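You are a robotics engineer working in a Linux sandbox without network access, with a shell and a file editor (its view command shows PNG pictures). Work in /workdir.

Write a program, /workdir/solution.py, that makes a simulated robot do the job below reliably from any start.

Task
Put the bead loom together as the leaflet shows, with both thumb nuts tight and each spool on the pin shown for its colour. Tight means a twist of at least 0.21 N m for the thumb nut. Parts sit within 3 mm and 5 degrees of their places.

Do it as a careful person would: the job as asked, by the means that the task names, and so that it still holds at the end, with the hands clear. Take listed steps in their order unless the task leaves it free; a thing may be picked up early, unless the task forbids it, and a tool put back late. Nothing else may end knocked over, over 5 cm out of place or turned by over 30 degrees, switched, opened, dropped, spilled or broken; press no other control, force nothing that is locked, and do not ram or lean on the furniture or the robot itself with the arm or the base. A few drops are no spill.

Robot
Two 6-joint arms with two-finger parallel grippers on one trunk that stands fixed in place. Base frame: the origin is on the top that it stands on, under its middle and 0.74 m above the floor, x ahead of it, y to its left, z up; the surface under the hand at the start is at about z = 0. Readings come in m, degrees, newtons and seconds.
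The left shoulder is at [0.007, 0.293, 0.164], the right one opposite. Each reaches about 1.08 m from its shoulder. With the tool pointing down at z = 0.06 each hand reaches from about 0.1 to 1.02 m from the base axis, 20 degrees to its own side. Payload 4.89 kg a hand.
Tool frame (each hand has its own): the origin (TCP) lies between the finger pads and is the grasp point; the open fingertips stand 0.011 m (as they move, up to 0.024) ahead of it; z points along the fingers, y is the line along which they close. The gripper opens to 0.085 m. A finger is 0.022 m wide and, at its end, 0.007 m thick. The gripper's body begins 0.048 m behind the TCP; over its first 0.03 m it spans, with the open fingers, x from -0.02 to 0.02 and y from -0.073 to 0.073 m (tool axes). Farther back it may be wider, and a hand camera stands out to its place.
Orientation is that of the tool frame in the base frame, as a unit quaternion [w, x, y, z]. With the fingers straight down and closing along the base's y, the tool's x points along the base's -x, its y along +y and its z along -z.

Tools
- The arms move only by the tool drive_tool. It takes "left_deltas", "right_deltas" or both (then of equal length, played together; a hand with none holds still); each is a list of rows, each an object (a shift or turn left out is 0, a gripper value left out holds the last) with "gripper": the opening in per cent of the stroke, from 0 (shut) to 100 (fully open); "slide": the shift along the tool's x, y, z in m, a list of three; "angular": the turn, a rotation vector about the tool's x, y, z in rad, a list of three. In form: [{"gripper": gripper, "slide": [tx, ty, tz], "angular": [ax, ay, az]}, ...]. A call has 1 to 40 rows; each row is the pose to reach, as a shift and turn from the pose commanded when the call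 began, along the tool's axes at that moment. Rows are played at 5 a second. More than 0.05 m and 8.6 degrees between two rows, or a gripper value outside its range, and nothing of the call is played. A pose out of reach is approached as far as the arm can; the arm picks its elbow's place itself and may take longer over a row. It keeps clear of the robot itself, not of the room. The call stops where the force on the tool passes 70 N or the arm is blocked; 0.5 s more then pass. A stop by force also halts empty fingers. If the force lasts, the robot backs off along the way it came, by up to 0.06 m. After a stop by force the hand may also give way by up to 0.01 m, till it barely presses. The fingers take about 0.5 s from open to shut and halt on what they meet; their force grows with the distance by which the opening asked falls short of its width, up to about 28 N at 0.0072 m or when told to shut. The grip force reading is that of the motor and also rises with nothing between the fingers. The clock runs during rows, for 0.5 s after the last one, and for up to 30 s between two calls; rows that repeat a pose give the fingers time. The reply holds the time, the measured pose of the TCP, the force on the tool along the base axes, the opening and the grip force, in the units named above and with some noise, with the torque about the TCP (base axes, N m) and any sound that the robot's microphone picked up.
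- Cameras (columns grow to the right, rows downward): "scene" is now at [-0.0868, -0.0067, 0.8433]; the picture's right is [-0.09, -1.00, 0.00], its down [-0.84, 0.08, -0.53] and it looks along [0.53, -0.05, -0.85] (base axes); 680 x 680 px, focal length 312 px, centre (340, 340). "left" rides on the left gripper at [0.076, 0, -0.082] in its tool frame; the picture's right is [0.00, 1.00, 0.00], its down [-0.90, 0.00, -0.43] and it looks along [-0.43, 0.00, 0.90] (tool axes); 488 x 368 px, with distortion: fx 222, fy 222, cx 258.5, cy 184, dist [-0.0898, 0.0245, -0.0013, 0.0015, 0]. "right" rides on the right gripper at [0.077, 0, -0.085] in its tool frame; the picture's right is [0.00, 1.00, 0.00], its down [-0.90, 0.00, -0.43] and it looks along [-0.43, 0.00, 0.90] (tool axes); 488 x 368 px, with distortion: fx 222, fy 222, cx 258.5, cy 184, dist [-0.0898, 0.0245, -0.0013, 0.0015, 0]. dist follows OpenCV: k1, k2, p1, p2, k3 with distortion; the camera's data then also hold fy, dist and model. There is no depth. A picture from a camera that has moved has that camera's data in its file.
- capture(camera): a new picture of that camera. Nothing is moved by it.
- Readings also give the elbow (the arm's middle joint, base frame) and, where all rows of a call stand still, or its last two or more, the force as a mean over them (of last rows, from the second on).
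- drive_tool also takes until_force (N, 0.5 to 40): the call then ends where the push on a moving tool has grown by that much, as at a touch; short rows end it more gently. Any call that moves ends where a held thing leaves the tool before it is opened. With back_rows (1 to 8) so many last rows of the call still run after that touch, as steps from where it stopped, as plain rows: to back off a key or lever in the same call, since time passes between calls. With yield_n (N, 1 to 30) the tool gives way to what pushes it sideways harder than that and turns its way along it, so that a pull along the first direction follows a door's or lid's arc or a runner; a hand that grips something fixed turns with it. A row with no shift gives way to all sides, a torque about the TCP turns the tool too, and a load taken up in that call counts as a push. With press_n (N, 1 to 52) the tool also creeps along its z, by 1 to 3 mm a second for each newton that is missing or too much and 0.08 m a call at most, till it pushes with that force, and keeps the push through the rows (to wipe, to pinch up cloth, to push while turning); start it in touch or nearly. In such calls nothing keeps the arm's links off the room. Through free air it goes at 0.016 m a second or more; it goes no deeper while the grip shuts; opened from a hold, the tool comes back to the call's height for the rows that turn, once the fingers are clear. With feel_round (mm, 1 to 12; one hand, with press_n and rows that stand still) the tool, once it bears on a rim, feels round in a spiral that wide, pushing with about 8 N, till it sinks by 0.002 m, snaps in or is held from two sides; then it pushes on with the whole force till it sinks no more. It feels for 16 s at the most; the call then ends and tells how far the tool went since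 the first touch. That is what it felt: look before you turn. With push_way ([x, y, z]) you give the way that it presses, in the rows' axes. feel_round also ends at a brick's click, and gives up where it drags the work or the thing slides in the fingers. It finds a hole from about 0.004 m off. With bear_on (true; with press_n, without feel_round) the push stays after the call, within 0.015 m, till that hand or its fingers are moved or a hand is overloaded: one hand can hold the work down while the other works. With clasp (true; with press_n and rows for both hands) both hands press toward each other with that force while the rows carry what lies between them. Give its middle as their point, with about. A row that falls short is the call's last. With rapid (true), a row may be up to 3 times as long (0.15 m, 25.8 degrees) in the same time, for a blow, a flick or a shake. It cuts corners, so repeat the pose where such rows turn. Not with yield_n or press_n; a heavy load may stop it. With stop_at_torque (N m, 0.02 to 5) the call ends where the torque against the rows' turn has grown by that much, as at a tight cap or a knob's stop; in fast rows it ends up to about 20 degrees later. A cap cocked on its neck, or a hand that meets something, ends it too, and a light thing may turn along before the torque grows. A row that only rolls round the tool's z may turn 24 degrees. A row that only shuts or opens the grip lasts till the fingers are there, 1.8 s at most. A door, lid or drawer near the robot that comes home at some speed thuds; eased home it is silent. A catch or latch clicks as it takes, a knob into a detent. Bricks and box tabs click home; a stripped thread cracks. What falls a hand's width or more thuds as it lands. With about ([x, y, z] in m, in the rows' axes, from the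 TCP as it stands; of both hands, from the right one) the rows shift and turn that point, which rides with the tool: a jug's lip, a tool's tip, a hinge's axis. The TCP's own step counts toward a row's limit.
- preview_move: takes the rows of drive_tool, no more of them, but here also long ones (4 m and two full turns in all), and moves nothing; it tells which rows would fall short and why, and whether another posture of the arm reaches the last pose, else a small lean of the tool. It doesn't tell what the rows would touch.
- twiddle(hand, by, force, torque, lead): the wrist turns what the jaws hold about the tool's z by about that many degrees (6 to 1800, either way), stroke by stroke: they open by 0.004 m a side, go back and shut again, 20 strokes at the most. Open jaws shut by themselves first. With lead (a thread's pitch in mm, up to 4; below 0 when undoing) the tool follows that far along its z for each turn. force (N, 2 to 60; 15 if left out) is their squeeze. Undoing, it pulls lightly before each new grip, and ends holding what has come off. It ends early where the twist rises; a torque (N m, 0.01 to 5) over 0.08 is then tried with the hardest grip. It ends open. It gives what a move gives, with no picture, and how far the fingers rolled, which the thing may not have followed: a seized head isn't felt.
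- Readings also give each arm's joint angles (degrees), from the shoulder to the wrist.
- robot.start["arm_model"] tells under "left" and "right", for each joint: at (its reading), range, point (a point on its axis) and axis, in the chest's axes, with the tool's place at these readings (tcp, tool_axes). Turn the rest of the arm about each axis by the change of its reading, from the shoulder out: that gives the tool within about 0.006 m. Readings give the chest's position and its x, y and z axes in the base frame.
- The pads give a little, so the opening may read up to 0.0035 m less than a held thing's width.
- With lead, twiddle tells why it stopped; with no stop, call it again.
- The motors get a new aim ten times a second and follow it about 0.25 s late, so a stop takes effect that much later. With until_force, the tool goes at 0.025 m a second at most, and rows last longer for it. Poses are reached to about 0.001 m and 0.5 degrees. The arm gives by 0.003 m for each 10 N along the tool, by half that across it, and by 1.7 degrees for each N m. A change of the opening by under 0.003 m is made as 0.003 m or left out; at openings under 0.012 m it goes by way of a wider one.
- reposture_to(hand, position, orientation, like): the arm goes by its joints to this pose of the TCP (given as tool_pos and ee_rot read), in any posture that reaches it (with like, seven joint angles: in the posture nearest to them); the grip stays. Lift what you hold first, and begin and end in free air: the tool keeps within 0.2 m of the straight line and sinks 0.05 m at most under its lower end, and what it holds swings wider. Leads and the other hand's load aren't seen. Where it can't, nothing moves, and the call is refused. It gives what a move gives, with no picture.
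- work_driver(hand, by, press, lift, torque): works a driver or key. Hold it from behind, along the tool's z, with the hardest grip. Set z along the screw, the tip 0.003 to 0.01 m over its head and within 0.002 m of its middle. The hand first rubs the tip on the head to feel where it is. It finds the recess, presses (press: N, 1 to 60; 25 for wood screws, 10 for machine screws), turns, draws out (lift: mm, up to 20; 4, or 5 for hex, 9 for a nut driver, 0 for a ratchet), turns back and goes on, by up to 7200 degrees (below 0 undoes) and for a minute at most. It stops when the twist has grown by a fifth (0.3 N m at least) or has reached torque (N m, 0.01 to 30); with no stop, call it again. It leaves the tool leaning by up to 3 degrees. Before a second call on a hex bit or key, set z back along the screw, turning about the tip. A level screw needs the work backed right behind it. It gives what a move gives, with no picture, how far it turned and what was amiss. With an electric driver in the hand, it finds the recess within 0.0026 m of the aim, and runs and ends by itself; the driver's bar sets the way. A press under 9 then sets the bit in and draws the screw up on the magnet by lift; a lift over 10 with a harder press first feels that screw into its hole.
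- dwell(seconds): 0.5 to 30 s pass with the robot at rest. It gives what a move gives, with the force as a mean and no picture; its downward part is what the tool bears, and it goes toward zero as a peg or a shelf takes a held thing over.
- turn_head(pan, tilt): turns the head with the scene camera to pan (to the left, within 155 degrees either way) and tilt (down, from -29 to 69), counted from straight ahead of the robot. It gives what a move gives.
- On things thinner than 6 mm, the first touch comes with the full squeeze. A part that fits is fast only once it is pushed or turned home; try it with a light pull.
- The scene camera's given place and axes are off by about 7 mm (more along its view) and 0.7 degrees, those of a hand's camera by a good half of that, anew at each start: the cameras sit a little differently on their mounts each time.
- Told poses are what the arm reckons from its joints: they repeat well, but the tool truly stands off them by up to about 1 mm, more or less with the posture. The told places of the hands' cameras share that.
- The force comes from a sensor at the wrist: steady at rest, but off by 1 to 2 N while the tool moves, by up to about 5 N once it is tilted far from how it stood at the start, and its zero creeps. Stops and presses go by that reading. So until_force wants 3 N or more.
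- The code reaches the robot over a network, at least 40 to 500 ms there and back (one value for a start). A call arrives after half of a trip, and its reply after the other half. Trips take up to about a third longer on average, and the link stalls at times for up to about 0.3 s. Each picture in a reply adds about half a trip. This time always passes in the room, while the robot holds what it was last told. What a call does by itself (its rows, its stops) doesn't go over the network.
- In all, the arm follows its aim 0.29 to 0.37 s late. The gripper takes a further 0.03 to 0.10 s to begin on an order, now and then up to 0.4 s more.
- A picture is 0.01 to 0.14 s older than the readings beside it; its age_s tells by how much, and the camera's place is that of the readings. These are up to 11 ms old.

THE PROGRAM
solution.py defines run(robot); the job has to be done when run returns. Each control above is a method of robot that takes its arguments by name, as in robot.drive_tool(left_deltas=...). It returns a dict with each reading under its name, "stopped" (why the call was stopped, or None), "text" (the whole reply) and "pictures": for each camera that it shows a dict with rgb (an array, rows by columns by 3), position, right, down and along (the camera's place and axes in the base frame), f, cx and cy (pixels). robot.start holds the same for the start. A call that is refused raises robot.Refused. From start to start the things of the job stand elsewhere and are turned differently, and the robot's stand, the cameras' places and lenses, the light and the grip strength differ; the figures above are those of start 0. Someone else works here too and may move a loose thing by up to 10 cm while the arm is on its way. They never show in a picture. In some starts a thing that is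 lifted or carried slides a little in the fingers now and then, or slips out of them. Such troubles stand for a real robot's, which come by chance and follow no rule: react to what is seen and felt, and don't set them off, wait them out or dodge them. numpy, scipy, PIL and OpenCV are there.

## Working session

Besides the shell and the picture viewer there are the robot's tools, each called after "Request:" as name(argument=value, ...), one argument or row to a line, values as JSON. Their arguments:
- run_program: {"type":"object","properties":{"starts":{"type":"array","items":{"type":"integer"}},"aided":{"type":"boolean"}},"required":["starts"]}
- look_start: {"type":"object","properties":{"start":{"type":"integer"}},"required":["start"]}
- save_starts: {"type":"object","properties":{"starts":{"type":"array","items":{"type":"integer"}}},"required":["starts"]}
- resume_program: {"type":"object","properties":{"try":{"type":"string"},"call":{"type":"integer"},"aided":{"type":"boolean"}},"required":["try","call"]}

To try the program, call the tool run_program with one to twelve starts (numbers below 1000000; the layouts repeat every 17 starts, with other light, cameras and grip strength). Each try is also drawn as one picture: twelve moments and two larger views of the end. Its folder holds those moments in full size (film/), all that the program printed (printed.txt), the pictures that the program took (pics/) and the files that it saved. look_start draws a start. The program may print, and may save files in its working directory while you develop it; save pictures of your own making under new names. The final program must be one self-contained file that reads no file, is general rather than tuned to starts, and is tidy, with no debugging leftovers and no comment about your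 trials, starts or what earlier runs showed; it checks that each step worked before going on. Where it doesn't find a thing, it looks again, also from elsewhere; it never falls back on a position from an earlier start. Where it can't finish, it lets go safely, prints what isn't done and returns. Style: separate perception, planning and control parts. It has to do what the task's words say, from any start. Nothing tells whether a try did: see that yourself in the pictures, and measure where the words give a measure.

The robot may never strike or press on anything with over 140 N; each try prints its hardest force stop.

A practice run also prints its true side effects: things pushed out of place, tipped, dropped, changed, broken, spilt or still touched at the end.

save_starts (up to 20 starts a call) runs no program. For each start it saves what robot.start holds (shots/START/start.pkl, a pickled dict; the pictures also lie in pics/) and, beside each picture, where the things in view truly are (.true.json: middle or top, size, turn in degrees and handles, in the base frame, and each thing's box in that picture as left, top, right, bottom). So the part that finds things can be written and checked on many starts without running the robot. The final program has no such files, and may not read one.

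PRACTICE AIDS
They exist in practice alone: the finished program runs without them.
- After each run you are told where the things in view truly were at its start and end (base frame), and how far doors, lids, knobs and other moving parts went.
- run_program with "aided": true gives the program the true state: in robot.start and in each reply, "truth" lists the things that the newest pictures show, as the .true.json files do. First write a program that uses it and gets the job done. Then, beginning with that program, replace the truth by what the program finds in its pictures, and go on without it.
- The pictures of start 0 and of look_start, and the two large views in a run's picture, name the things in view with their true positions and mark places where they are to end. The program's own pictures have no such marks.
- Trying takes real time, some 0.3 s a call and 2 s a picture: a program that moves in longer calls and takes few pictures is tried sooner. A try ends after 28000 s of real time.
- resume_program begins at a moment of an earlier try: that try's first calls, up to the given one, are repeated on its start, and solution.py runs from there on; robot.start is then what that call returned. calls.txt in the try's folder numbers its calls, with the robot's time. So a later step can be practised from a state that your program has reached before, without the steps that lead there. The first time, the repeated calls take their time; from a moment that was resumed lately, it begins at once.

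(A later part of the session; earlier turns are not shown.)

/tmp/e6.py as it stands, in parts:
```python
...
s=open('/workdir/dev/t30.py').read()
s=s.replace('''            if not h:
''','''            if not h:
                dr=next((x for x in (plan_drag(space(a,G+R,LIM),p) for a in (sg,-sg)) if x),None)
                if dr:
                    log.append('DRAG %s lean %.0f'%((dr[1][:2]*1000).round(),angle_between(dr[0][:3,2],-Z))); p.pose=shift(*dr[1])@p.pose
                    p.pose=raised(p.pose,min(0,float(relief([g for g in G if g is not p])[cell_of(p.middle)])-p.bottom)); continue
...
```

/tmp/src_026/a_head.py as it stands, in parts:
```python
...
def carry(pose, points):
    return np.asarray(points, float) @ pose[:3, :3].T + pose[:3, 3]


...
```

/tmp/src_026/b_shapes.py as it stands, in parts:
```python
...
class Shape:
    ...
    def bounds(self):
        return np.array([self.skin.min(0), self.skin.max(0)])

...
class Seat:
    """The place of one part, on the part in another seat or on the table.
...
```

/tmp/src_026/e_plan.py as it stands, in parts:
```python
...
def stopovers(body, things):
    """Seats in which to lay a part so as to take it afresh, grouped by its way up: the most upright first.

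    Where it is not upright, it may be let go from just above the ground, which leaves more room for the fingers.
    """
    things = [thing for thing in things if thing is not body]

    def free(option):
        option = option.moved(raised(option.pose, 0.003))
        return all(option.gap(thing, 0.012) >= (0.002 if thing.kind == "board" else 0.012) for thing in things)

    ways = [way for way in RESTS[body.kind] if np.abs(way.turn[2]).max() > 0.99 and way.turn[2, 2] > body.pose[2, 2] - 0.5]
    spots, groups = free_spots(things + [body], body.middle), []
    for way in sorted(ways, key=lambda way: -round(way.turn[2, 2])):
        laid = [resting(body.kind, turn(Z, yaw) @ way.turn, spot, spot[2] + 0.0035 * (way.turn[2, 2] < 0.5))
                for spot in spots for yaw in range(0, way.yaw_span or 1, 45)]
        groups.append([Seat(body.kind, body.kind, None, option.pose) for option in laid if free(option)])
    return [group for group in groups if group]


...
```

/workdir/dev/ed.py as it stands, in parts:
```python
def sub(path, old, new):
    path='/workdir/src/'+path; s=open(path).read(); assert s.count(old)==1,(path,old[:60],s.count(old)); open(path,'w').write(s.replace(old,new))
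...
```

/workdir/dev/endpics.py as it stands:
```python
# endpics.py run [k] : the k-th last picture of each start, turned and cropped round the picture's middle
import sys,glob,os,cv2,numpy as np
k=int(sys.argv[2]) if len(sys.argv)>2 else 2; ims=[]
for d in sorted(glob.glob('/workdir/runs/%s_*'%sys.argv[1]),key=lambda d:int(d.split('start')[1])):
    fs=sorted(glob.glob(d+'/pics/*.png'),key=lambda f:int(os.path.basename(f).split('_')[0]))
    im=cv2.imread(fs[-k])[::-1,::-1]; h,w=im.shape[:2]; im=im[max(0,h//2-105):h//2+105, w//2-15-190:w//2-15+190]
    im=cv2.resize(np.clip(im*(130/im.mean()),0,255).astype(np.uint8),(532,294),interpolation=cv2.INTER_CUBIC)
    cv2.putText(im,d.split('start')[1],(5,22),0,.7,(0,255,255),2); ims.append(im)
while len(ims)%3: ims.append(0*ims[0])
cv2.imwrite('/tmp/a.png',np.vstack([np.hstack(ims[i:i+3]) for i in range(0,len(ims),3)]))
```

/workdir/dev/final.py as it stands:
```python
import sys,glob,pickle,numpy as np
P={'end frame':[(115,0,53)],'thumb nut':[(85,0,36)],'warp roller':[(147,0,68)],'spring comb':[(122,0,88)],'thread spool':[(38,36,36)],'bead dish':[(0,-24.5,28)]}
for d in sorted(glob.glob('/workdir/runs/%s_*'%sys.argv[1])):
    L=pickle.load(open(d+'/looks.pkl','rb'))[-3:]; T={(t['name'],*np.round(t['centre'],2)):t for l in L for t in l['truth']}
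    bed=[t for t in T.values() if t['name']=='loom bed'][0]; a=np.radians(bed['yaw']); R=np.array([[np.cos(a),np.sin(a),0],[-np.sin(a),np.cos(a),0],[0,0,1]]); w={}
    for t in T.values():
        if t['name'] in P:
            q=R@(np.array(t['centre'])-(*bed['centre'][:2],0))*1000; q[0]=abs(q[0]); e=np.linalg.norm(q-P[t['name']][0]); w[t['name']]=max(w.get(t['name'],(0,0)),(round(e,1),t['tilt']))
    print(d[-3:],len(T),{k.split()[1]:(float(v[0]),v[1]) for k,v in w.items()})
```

```bash
cd /workdir; python3 dev/endpics.py 027; ls runs/027_start120/pics | wc -l; ls runs/027_start120/pics | tail -50 | grep png | tr '\n' ' '; grep -n "def sits" -A32 src/d_search.py; grep -n "def revise" -A50 src/d_search.py
```

```text
166
414_right.png 417_right.png 424_right.png 429_right.png 432_right.png 436_right.png 439_right.png 446_right.png 452_right.png 455_right.png 459_right.png 464_left.png 467_left.png 475_left.png 480_left.png 483_left.png 487_left.png 492_right.png 496_right.png 504_right.png 509_right.png 513_right.png 516_right.png 519_right.png 523_right.png 470:    def sits(self, part, seat, views, least=0.45):
471-        """Whether the views show the part in the seat, with at least that support; None if they hardly show the place."""
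472-        trial = part.moved(seat.pose)
473-        share, count = settle(trial, views, [body for body in self.visible if body is not part], reaches=(5, 3, 2, 1.5))
474-        return bool(share > least and seat.holds(trial)) if count > 40 else None
475-
476-    def refind_bed(self, views):
477-        """Follows the bed if it has been pushed a little, and searches for it if it has gone farther."""
478-        if self.refit_loom(views) or self.refit_loom(views, reaches=(20, 14, 9, 6, 4, 2.5, 1.5)):
479-            return
480-        bed = find_bed([Survey(view, [self.leaflet]) for view in views], self.boards)
481-        fit(views, [loosened(bed, LYING)], self.boards, reaches=(12, 10, 6, 4))
482-        if bed.pose[:3, 0] @ self.bed.pose[:3, 0] < 0:
483-            bed.pose = bed.pose @ turn(Z, 180)
484-        before, self.bed.pose = self.bed.pose, bed.pose
485-        if not self.refit_loom(views):
486-            self.bed.pose = before
487-            self.reseat()
488-
489-    def fill_seats(self, views):
490-        """Finds out which of the parts that count as loose are in fact seated."""
491-        for seat in self.seats:
492-            if seat.part is None and seat.host.part:
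493-                near = [part for part in self.loose(seat.kind) if np.linalg.norm(seat.offset(part)) < 0.02]
494-                seat.part = next((part for part in near if self.sits(part, seat, views)), None)
495-        self.reseat()
496-
497-    def revise(self, views, place=None):
498-        """Checks the seats, forgets the loose parts that the views show to be gone, and searches for what is missing.
499-
500-        If the views are aimed at a place, what is believed to lie there is searched for afresh in any case.
501-        """
502-        if not views:
497:    def revise(self, views, place=None):
498-        """Checks the seats, forgets the loose parts that the views show to be gone, and searches for what is missing.
499-
500-        If the views are aimed at a place, what is believed to lie there is searched for afresh in any case.
501-        """
502-        if not views:
503-            return
504-        self.refind_bed(views)
505-        for seat in self.seats:
506-            fastened = seat.tight or any(other.part for other in self.seats if other.host is seat)
507-            if seat.part and not fastened and self.sits(seat.part, seat, views, 0.3) is False:
508-                seat.part = None
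509-        self.fill_seats(views)
510-        fit(views, [loosened(board, NUDGED) for board in self.boards], self.visible)
511-        glances = [(part, *glance(part, views, self.visible)) for kind in RESTS for part in self.loose(kind)]
512-        doubted = [(part, share * (count > 30)) for part, share, count in glances
513-                   if count > 60 and share < 0.58 or place is not None and np.linalg.norm((part.middle - place)[:2]) < 0.012]
514-        for part, _ in doubted:
515-            self.parts.remove(part)
516-        self.search(views)
517-        for part, share in doubted:
518-            if share > 0.42 and part.kind in self.missing:
519-                self.parts.append(part)
520-        self.fill_seats(views)
```

View /tmp/a.png

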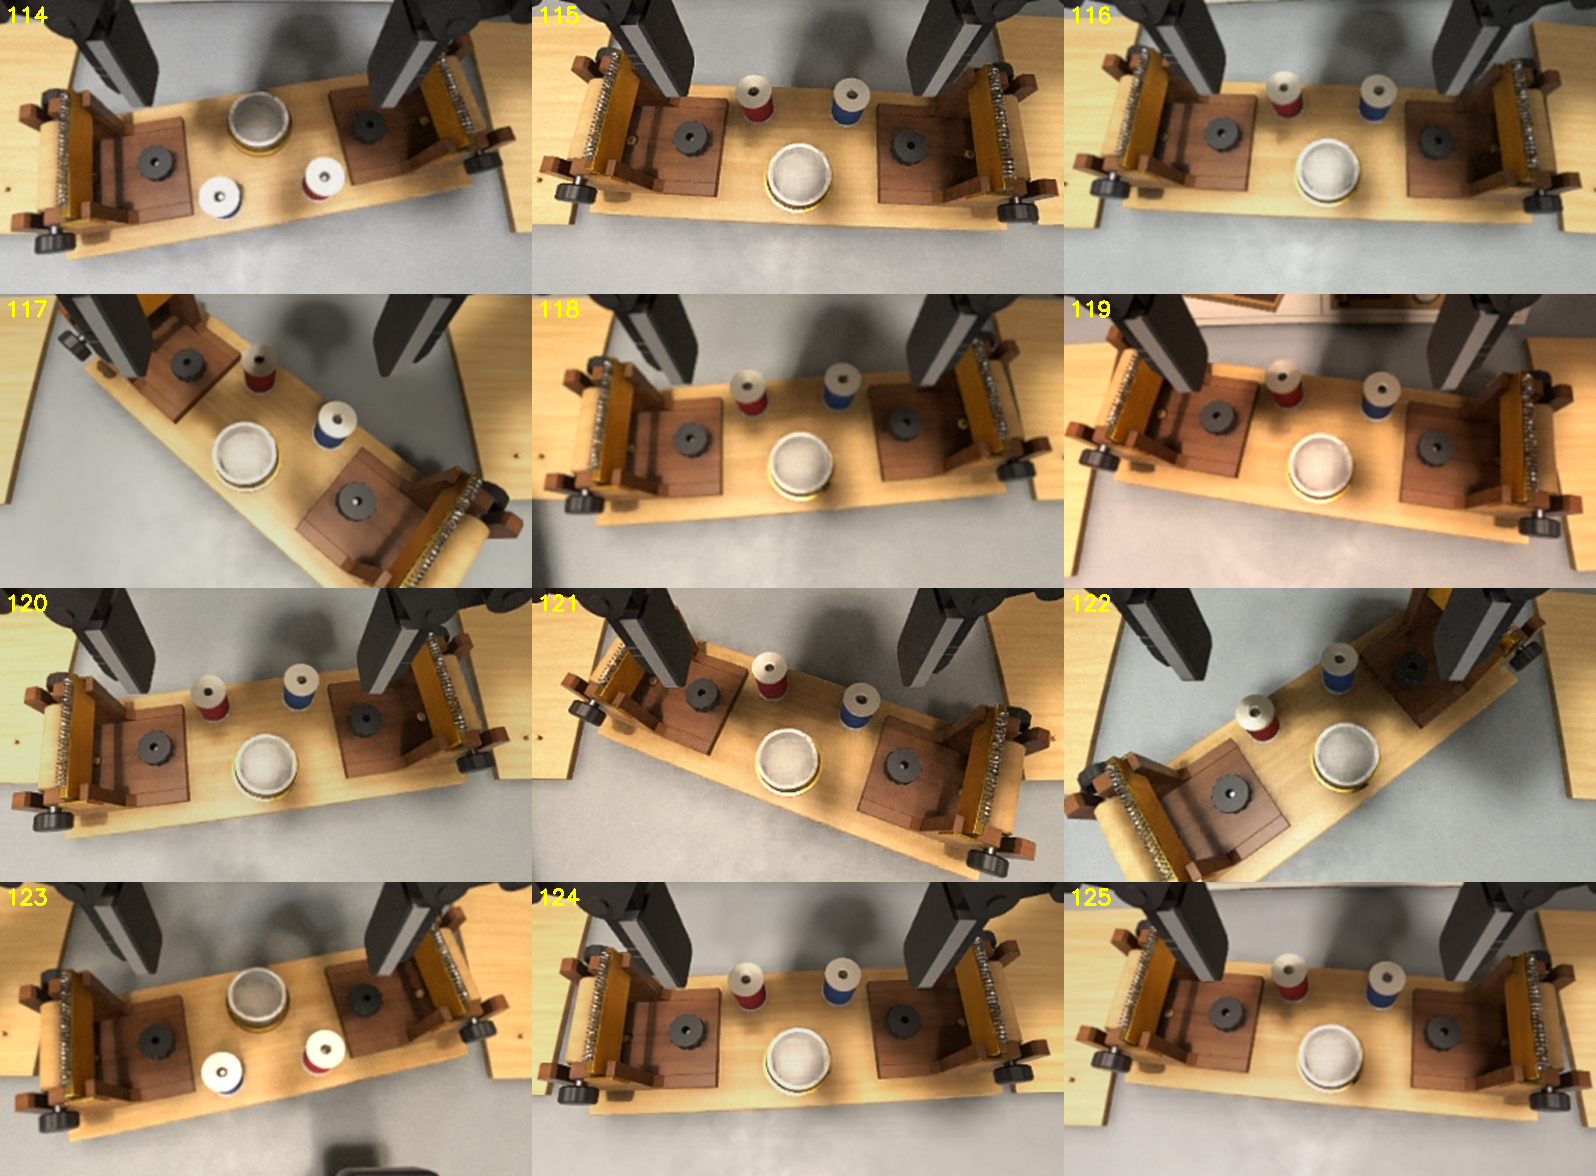

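```bash
cd /workdir; python3 dev/final.py 021; grep -n "def frame_shape\|def roller_shape\|def comb_shape\|^def \|^[A-Z_, ]* = " src/b_shapes.py | cut -c1-200; grep -n "\.kind}" src/*.py | wc -l; grep -n "class Body" -A40 src/b_shapes.py
```

```text
100 16 {'frame': (0.6, 0), 'roller': (1.6, 9), 'comb': (1.1, 0), 'spool': (1.3, 180), 'dish': (0.5, 1), 'nut': (0.3, 0)}
t85 15 {'frame': (1.0, 0), 'roller': (1.4, 9), 'comb': (1.1, 0), 'spool': (0.9, 0), 'dish': (0.3, 0), 'nut': (0.7, 0)}
t86 15 {'frame': (1.1, 0), 'roller': (2.3, 9), 'comb': (1.1, 0), 'spool': (1.1, 0), 'dish': (1.1, 0), 'nut': (0.7, 0)}
t87 15 {'frame': (1.0, 0), 'roller': (2.1, 9), 'comb': (1.4, 0), 'spool': (1.4, 0), 'dish': (0.4, 0), 'nut': (1.3, 0)}
t88 15 {'frame': (0.6, 0), 'roller': (1.8, 9), 'comb': (0.8, 0), 'spool': (0.7, 0), 'dish': (0.9, 0), 'nut': (1.0, 0)}
t89 15 {'frame': (1.5, 0), 'roller': (1.4, 9), 'comb': (1.0, 0), 'spool': (0.7, 0), 'dish': (0.9, 0), 'nut': (1.1, 0)}
t90 15 {'frame': (1.0, 0), 'roller': (1.9, 9), 'comb': (1.2, 0), 'spool': (0.8, 0), 'dish': (0.5, 0), 'nut': (1.0, 0)}
t92 15 {'frame': (0.8, 0), 'roller': (2.2, 117), 'comb': (1.9, 0), 'spool': (0.2, 0), 'dish': (0.5, 0), 'nut': (0.6, 0)}
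t94 15 {'frame': (1.1, 0), 'roller': (1.2, 9), 'comb': (1.4, 0), 'spool': (1.2, 0), 'dish': (0.6, 0), 'nut': (1.0, 0)}
t96 16 {'frame': (1.3, 0), 'roller': (2.9, 27), 'comb': (1.8, 0), 'spool': (1.5, 0), 'dish': (1.5, 0), 'nut': (1.0, 0)}
t97 15 {'frame': (1.0, 0), 'roller': (2.9, 9), 'comb': (1.6, 0), 'spool': (0.8, 0), 'dish': (0.2, 0), 'nut': (0.8, 0)}
t98 16 {'frame': (1.0, 0), 'roller': (1.8, 9), 'comb': (1.0, 0), 'spool': (0.9, 0), 'dish': (0.8, 0), 'nut': (0.5, 0)}
8:LOOKS = {"table": ((2.55, 0.05, 0.05), (0.06, 0.035, 0.04)), "pine": ((2.59, 0.39, 0.33), (0.08, 0.09, 0.13)),
17:GLOSSY_LOOKS = {**LOOKS, "walnut": ((2.47, 0.22, 0.46), (0.1, 0.06, 0.08)), "rim": ((2.35, 0.13, 0.14), (0.1, 0.06, 0.07))}
18:MATERIALS = list(LOOKS)
19:TINTS, GLOSSY_TINTS = (np.array([look[0] for look in looks.values()], np.float32) for looks in (LOOKS, GLOSSY_LOOKS))
20:AXES = {"z": np.eye(3), "y": np.array([X, Z, Y]), "x": np.array([Y, Z, X])}
117:BED_TOP, BOARD_TOP, PLATE_TOP, CHEEK_TOP = 18, 9, 10, 70.4
118:STUD_X, STUD_TOP, THREAD, DOWEL_X, DOWEL_TOP, FRAME_X = 85, 37, 6, 140, 28, 115
119:PIN_X, PIN_Y, PIN_TOP, RING_Y, RING_TOP = 38, 36, 48, -24.5, 24
120:ROLLER_SLOT_X, ROLLER_SLOT_FLOOR, COMB_SLOT_X, COMB_SLOT_FLOOR = 32, 46, 7, 54
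123:def bed_shape():
132:def board_shape(side):
140:def frame_shape():
155:def nut_shape():
160:def roller_shape():
170:def comb_shape():
175:def spool_shape(colour):
184:def dish_shape():
190:def leaflet_shape():
195:def tip_reach(opening):
202:def hand_shape(opening):
220:def shoulder_shape():
225:SHAPES = {"bed": bed_shape(), "frame": frame_shape(), "nut": nut_shape(),
262:def joined(bodies):
277:def hand_at(pose, opening):
281:def spins(axis, step):
285:def rest(up, yaw_span, doubt):
291:SPOOL_RESTS = [rest(Z, 0, 0), rest(X, 180, 0.05)]
292:RESTS = {"frame": [rest(Z, 360, 0)] + [rest(up, 360, 0.1) for up in (-X, Y, -Y, -Z, (1, 0, -0.8))],
297:SPOOL_SYMMETRIES = [spin @ flip for spin in spins(Z, 15) for flip in spins(X, 180)]
298:SYMMETRIES = {"frame": spins(Z, 360), "comb": spins(Z, 180), "nut": spins(Z, 15), "dish": spins(Z, 15),
303:def misalignment(body, pose):
346:def leaflet_steps(bed, spool_order):
12
232:class Body:
233-    """A shape at a pose."""
234-
235-    def __init__(self, kind, pose, shape=None):
236-        self.kind, self.pose, self.shape = kind, pose, shape or SHAPES[kind]
237-
238-    @property
239-    def middle(self):
240-        return carry(self.pose, self.shape.bounds.mean(0))
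241-
242-    @property
243-    def radius(self):
244-        return np.linalg.norm(self.shape.bounds[1] - self.shape.bounds[0]) / 2
245-
246-    @property
247-    def bottom(self):
248-        return carry(self.pose, self.shape.skin)[:, 2].min()
249-
250-    def moved(self, pose):
251-        return Body(self.kind, pose, self.shape)
252-
253-    def gap(self, other, limit):
254-        """How far, at least, two bodies stay apart; limit if they are farther."""
255-        if np.linalg.norm(self.middle - other.middle) > self.radius + other.radius + limit:
256-            return limit
257-        relative = inverse(self.pose) @ other.pose
258-        limit = self.shape.gap(carry(relative, other.shape.skin), limit)
259-        return other.shape.gap(carry(inverse(relative), self.shape.skin), limit)
260-
261-
262-def joined(bodies):
263-    """Several bodies as one, in the frame of the first."""
264-    shape = Shape()
265-    for body in bodies:
266-        pose, own = inverse(bodies[0].pose) @ body.pose, body.shape
267-        turned, sides = pose[:3, :3].T, own.round_sides
268-        shape.planes += [np.c_[p[:, :3] @ turned, p[:, 3] + p[:, :3] @ turned @ pose[:3, 3]] for p in own.planes]
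269-        shape.materials += own.materials
270-        shape.corners += [carry(pose, corners) for corners in own.corners]
271-        shape.edge_points = np.r_[shape.edge_points, carry(pose, own.edge_points)]
272-        shape.edge_tangents = np.r_[shape.edge_tangents, own.edge_tangents @ turned]
```

```bash
cd /workdir; sed -n 140,175p src/b_shapes.py; sed -n 303,365p src/b_shapes.py; cat > dev/final2.py <<'E'
import sys,glob,pickle,numpy as np
for d in sorted(glob.glob('/workdir/runs/%s_*'%sys.argv[1])):
    L=pickle.load(open(d+'/looks.pkl','rb'))[-3:]; T={(t['name'],*np.round(t['centre'],2)):t for l in L for t in l['truth']}
    by=lambda n:[np.array(t['centre'])*1000 for t in T.values() if t['name']==n]
    F=by('end frame'); N=by('thumb nut'); bed=by('loom bed')[0]
    u=(F[0]-F[-1])[:2]+(N[0]-N[-1])[:2]*np.sign((F[0]-F[-1])@(N[0]-N[-1])); u/=np.linalg.norm(u); v=np.array([-u[1],u[0]])
    print(d[-3:],{n[:4]:[(round(float(abs((p-bed)[:2]@u)),1),round(float((p-bed)[:2]@v),1)) for p in by(n)] for n in ('end frame','warp roller','spring comb')})
E
python3 dev/final2.py 021; python3 - <<'E'
import pickle
L=pickle.load(open('/workdir/runs/021_start96/looks.pkl','rb'))[-1]
print([t for t in L['truth'] if 'roller' in t['name']])
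E
```

```text
def frame_shape():
    """The cheeks are at the +x end."""
    shape = Shape().box((-50, 50), (-42, 42), (0.8, PLATE_TOP), "walnut")
    for side in (-1, 1):
        low, high = sorted((32 * side, 42 * side))
        for outline in ([(-9, 10), (-2, 10), (-2, 17)], [(-2, 10), (50, 10), (50, 46.5), (-2, 46.5)],
                        [(-2, 46.5), (27.3, 46.5), (27.3, 54.5), (-2, 54.5)],
                        [(-2, 54.5), (3.7, 54.5), (3.7, 68.4), (2.5, CHEEK_TOP), (-2, CHEEK_TOP)],
                        [(10.3, 54.5), (27.3, 54.5), (27.3, 68.4), (26, CHEEK_TOP), (12, CHEEK_TOP), (10.3, 68.4)],
                        [(36.8, 46.5), (50, 46.5), (50, 66.3), (46, CHEEK_TOP), (38, CHEEK_TOP), (36.8, 68.4)]):
            shape.prism(outline, low, high, "walnut", "y")
        shape.box((-2, 16.5), (42 * side, 44 * side), (47, CHEEK_TOP), "brass")
    return shape


def nut_shape():
    shape = Shape(2).cylinder((0, 0), 13.6, 6, 16, "black").cylinder((0, 0), 9.8, 0.05, 6, "black")
    return shape.cylinder((0, 0), 3.1, 16, 16.05, "pit").cylinder((0, 0), 3.1, 0, 0.05, "pit")


def roller_shape():
    """The axle runs along y through the origin."""
    shape = Shape(2).cylinder((0, 0), 11, -30.5, 30.5, "pine", "y")
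    for low, high in ((-47, -30.5), (30.5, 47)):
        shape.cylinder((0, 0), 4, low, high, "steel", "y")
    for low, high in ((-57, -47), (47, 57)):
        shape.cylinder((0, 0), 11.5, low, high, "black", "y")
    return shape


def comb_shape():
    shape = Shape(2).box((-2.5, 2.5), (-41.5, 41.5), (0, 26), "brass")
    return shape.cylinder((0, 28.5), 2.9, -36, 36, "spring", "y")


def spool_shape(colour):
def misalignment(body, pose):
    """By what angle a part misses a pose, leaving aside the turns under which it looks the same."""
    axes = {"frame": [X, Z], "comb": [X, Z], "roller": [Y]}.get(body.kind, [Z])
    changes = inverse(body.pose) @ pose @ np.array(SYMMETRIES[body.kind])
    cosine = np.min([axis @ changes[:, :3, :3] @ axis for axis in axes], 0).max()
    return float(np.degrees(np.arccos(min(cosine, 1))))


# ======================================================================================================
# The loom as the leaflet shows it
# ======================================================================================================

class Seat:
    """The place of one part, on the part in another seat or on the table.

    Depth is how far the part goes in when it is set down, and thread how far it is screwed down after that.
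    A part that comes to rest no more than the slack short of its depth has found the way in.
    """

    def __init__(self, name, kind, host, place, depth=0, thread=0):
        self.name, self.kind, self.host, self.place = name, kind, host, place
        self.depth, self.thread = depth * MM, thread * MM
        self.slack = np.clip(self.depth / 2, 0.002, 0.008) if host else 0.03
        self.part, self.tight, self.tries = None, False, 0

    @property
    def done(self):
        return self.part is not None and (self.tight or not self.thread)

    @property
    def pose(self):
        """Where the part is when it has been set down, or once it is tight."""
        pose = self.host.part.pose @ self.place if self.host else self.place
        return raised(pose, 0 if self.tight else self.thread)

    def offset(self, part):
        return part.middle - part.moved(self.pose).middle

    def holds(self, part):
        off = self.offset(part)
        return np.hypot(*off[:2]) < 0.006 and abs(off[2]) < 0.003 + self.thread and misalignment(part, self.pose) < 4.5


def leaflet_steps(bed, spool_order):
    """The seats, grouped by the leaflet's steps."""
    def at(x, y, z, yaw=0):
        return flat_pose(x * MM, y * MM, z * MM, yaw)

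    base = Seat("bed", "bed", None, bed.pose)
    base.part = bed
    frames = [Seat(f"{name} end frame", "frame", base, at(end * FRAME_X, 0, BED_TOP, 90 - 90 * end), STUD_TOP - BED_TOP)
              for end, name in ((-1, "left"), (1, "right"))]
    ends = list(zip(SIDES, frames))
    nuts = [Seat(f"{name} thumb nut", "nut", frame, at(STUD_X - FRAME_X, 0, PLATE_TOP), 3, THREAD) for name, frame in ends]
    rollers = [Seat(f"{name} roller", "roller", frame, at(ROLLER_SLOT_X, 0, ROLLER_SLOT_FLOOR + 4), CHEEK_TOP - ROLLER_SLOT_FLOOR)
               for name, frame in ends]
    combs = [Seat(f"{name} comb", "comb", frame, at(COMB_SLOT_X, 0, COMB_SLOT_FLOOR), CHEEK_TOP - COMB_SLOT_FLOOR)
             for name, frame in ends]
    spools = [Seat(f"{colour} spool", colour, base, at(end * PIN_X, PIN_Y, BED_TOP + 18), PIN_TOP - BED_TOP)
              for colour, end in zip(spool_order, (-1, 1))]
    return [frames, nuts, rollers, combs, spools, [Seat("bead dish", "dish", base, at(0, RING_Y, BED_TOP), RING_TOP - BED_TOP)]]
100 {'end ': [(115.5, 0.0), (115.5, -0.0)], 'warp': [(146.7, -0.6), (148.1, 0.7)], 'spri': [(121.2, -0.3), (122.6, 0.4)]}
t85 {'end ': [(115.0, -0.9), (114.7, -1.1)], 'warp': [(146.2, -1.1), (147.0, -1.1)], 'spri': [(120.9, -0.2), (121.8, -1.0)]}
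t86 {'end ': [(113.9, -0.6), (115.0, -0.3)], 'warp': [(146.1, -0.7), (146.4, -1.3)], 'spri': [(120.9, -0.5), (121.9, 0.6)]}
t87 {'end ': [(115.2, -0.3), (115.8, -0.9)], 'warp': [(146.5, -1.6), (148.1, -0.0)], 'spri': [(121.8, -1.1), (122.4, -0.2)]}
t88 {'end ': [(114.6, 0.1), (114.6, -0.1)], 'warp': [(146.8, 0.3), (147.1, 1.1)], 'spri': [(121.6, 1.2), (121.8, 0.2)]}
t89 {'end ': [(116.2, 0.2), (114.0, 0.3)], 'warp': [(147.3, -0.1), (146.3, -0.2)], 'spri': [(122.3, -0.5), (121.0, 1.2)]}
t90 {'end ': [(115.1, 0.1), (115.1, -0.1)], 'warp': [(147.2, 0.8), (147.1, 0.2)], 'spri': [(122.1, -0.2), (121.1, 0.1)]}
t92 {'end ': [(115.2, -0.1), (114.2, 0.0)], 'warp': [(147.2, -0.7), (145.3, -1.4)], 'spri': [(122.1, -0.4), (120.2, -0.7)]}
t94 {'end ': [(114.6, 0.5), (114.5, 0.5)], 'warp': [(145.8, 0.4), (146.8, -0.3)], 'spri': [(120.7, 0.9), (121.6, 0.2)]}
t96 {'end ': [(114.2, -0.4), (116.2, -0.7)], 'warp': [(145.3, -1.6), (147.2, -0.5)], 'spri': [(121.3, -1.0), (122.1, -1.0)]}
t97 {'end ': [(115.2, -0.1), (114.2, -0.2)], 'warp': [(147.7, -1.7), (145.8, 1.3)], 'spri': [(122.2, -0.7), (121.3, 0.5)]}
t98 {'end ': [(115.0, 1.0), (115.0, 1.0)], 'warp': [(146.0, 1.6), (146.0, 0.4)], 'spri': [(121.0, 0.1), (122.0, -0.1)]}
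[{'name': 'warp roller', 'centre': [0.256, 0.107, 0.068], 'size': [0.024, 0.114, 0.024], 'yaw': 87.0, 'tilt': 27, 'foot_top_z': [0.052, 0.084]}, {'name': 'warp roller', 'centre': [0.238, -0.185, 0.068], 'size': [0.024, 0.114, 0.024], 'yaw': -93.0, 'tilt': 9, 'foot_top_z': [0.054, 0.082]}]
```

```bash
cd /workdir; grep -n "\.kind}" src/*.py | cut -c1-60; sed -n 1,60p src/f_control.py; sed -n 1,30p src/a_head.py; grep -n "^SHAPES" -A4 src/b_shapes.py; grep -n "^KIT\|^COLOURS\|\"red\"" src/*.py | cut -c1-170
```

```text
src/g_job.py:95:            raise Mishap(f"the {part.kind} i
src/g_job.py:98:            raise Mishap(f"the {part.kind} i
src/g_job.py:101:            raise Mishap(f"there is no room
src/g_job.py:105:            raise Mishap(f"the fingers met 
src/g_job.py:112:            raise Mishap(f"the grip missed 
src/g_job.py:149:            raise Mishap(f"the {held.kind} 
src/g_job.py:151:            raise Mishap(f"the {held.kind} 
src/g_job.py:175:                raise Mishap(f"the {seat.ki
src/g_job.py:180:                raise Mishap(f"the {seat.ki
src/g_job.py:194:        raise Mishap(f"there is no place to
src/g_job.py:365:            raise Mishap(f"the {part.kind} 
src/g_job.py:373:            raise Mishap(f"the {part.kind} 


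# ======================================================================================================
# Control: the robot and its arms
# ======================================================================================================

class Mishap(Exception):
    """Something did not go as planned; the step can be tried afresh after a look at the given place."""

    def __init__(self, what, place=None):
        super().__init__(what)
        self.place = place


class Link:
    """The robot and its latest readings."""

    def __init__(self, robot):
        self.robot, self.readings = robot, dict(robot.start)

    def call(self, name, **arguments):
        try:
            reply = getattr(self.robot, name)(**arguments)
        except self.robot.Refused as refusal:
            raise Mishap(f"the robot refused a call: {refusal}") from refusal
        if name not in ("capture", "preview_move"):
            self.readings.update(reply)
        return reply


def thinned(start, poses, step, swing):
    """As few of the poses as keep the steps between them within a length and an angle."""
    kept, last = [], start
    for pose, following in zip(poses, poses[1:] + [None]):
        if following is None or len(line_of_poses(last, following, step, swing)) > 1:
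            kept, last = kept + line_of_poses(last, pose, step, swing), pose
    return kept


def mismatch(a, b):
    """The distance between two poses, with a radian counted as 0.1 m."""
    return float(np.linalg.norm(difference(a, b) * (1, 1, 1, 0.1, 0.1, 0.1)))


class Arm:
    """One arm with its gripper and camera.

    Its load is the part that it holds, with its pose in the tool frame. It shuns the grips that have been tried in vain.
    """

    def __init__(self, link, side):
        self.link, self.side, self.mount = link, side, Mount()
        shoulder = np.add(link.readings["chest position"], link.readings["arm_model"][side]["point"][0])
        self.chain, self.aim, self.load, self.grip_width = Chain(shoulder), self.pose, None, 0.0
        self.outward, self.shunned = -self.chain.inward, []
        self.collar = Body("collar", shift(*shoulder[:2], 0))
        self.park = hand_pose((0.36, 0.38 * self.outward, 0.28))

    def reading(self, name):
        return self.link.readings[f"{self.side}_{name}"]
"""Puts the bead loom together with two arms, guided by the hand cameras and by touch.

The file has five parts: geometry, shapes of the parts, perception, planning, control; the job is at the end.
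Lengths are in metres, angles in degrees, and poses are 4 x 4 matrices in the base frame.
"""
import contextlib
import functools
import itertools
from collections import namedtuple

import cv2
import numpy as np
from scipy.linalg import block_diag
from scipy.spatial.transform import Rotation

MM = 0.001
X, Y, Z = np.eye(3)
SIDES = ("left", "right")


# ======================================================================================================
# Geometry
# ======================================================================================================

def unit(v):
    return v / np.maximum(np.linalg.norm(v, axis=-1, keepdims=True), 1e-12)


def shift(x=0.0, y=0.0, z=0.0):
    pose = np.eye(4)
225:SHAPES = {"bed": bed_shape(), "frame": frame_shape(), "nut": nut_shape(),
226-          "roller": roller_shape(), "comb": comb_shape(), "red": spool_shape("red"), "blue": spool_shape("blue"),
227-          "dish": dish_shape(), "leaflet": leaflet_shape(), "shoulder": shoulder_shape(),
228-          "ring": Shape().tube((0, RING_Y), 25, 28, BED_TOP, RING_TOP, "brass"),
229-          "collar": Shape(12).cylinder((0, 0), 104, 32, 80, "robot")}
src/b_shapes.py:12:         "red": ((2.12, 0.12, 1.55), (0.13, 0.12, 0.27)), "blue": ((2.14, -0.27, -0.22), (0.16, 0.16, 0.2)),
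src/b_shapes.py:226:          "roller": roller_shape(), "comb": comb_shape(), "red": spool_shape("red"), "blue": spool_shape("blue"),
src/b_shapes.py:296:         "red": SPOOL_RESTS, "blue": SPOOL_RESTS, "dish": [rest(Z, 0, 0), rest(-Z, 0, 0.1), rest(X, 360, 0.1)]}
src/b_shapes.py:300:              "red": SPOOL_SYMMETRIES, "blue": SPOOL_SYMMETRIES}
src/d_search.py:9:KIT = ("frame", "frame", "red", "blue", "dish", "roller", "roller", "comb", "comb", "nut", "nut")
src/d_search.py:12:         "red": ("red", 0.03, 3), "blue": ("blue", 0.03, 4), "dish": ("china", 0.045, 4)}
src/d_search.py:187:    return None if abs(vote) < 2 else ("red", "blue") if vote > 0 else ("blue", "red")
src/e_plan.py:279:    "red": SPOOL_GRASPS, "blue": SPOOL_GRASPS,
```

```bash
cd /workdir; python3 - <<'E'
exec(open('/workdir/dev/ed.py').read())
sub('b_shapes.py','''    @property
    def middle(self):
        return carry(self.pose, self.shape.bounds.mean(0))
''','''    @property
    def name(self):
        return f"{self.kind} spool" if self.kind in ("red", "blue") else self.kind

    @property
    def middle(self):
        return carry(self.pose, self.shape.bounds.mean(0))
''')
sub('e_plan.py','Seat(body.kind, body.kind, None','Seat(body.name, body.kind, None')
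p='/workdir/src/g_job.py'; s=open(p).read(); s=s.replace('.kind}','.name}'); open(p,'w').write(s)
E
grep -n "\.name\b" src/*.py | grep -v "Mishap(f" | cut -c1-160; dev/build.sh; python3 dev/names.py; rm -rf /tmp/src_028; cp -r src /tmp/src_028
```

```text
src/b_shapes.py:327:        self.name, self.kind, self.host, self.place = name, kind, host, place
src/e_plan.py:398:        groups.append([Seat(body.name, body.kind, None, option.pose) for option in laid if free(option)])
src/g_job.py:385:        print(f"The {seat.name} is tight at {twist:.2f} N m.")
src/g_job.py:461:    undone = [seat.name for seat in job.scene.seats if not seat.done] if job.scene else ["the whole loom"]
2278 solution.py
unused ['run']
unused methods []
```

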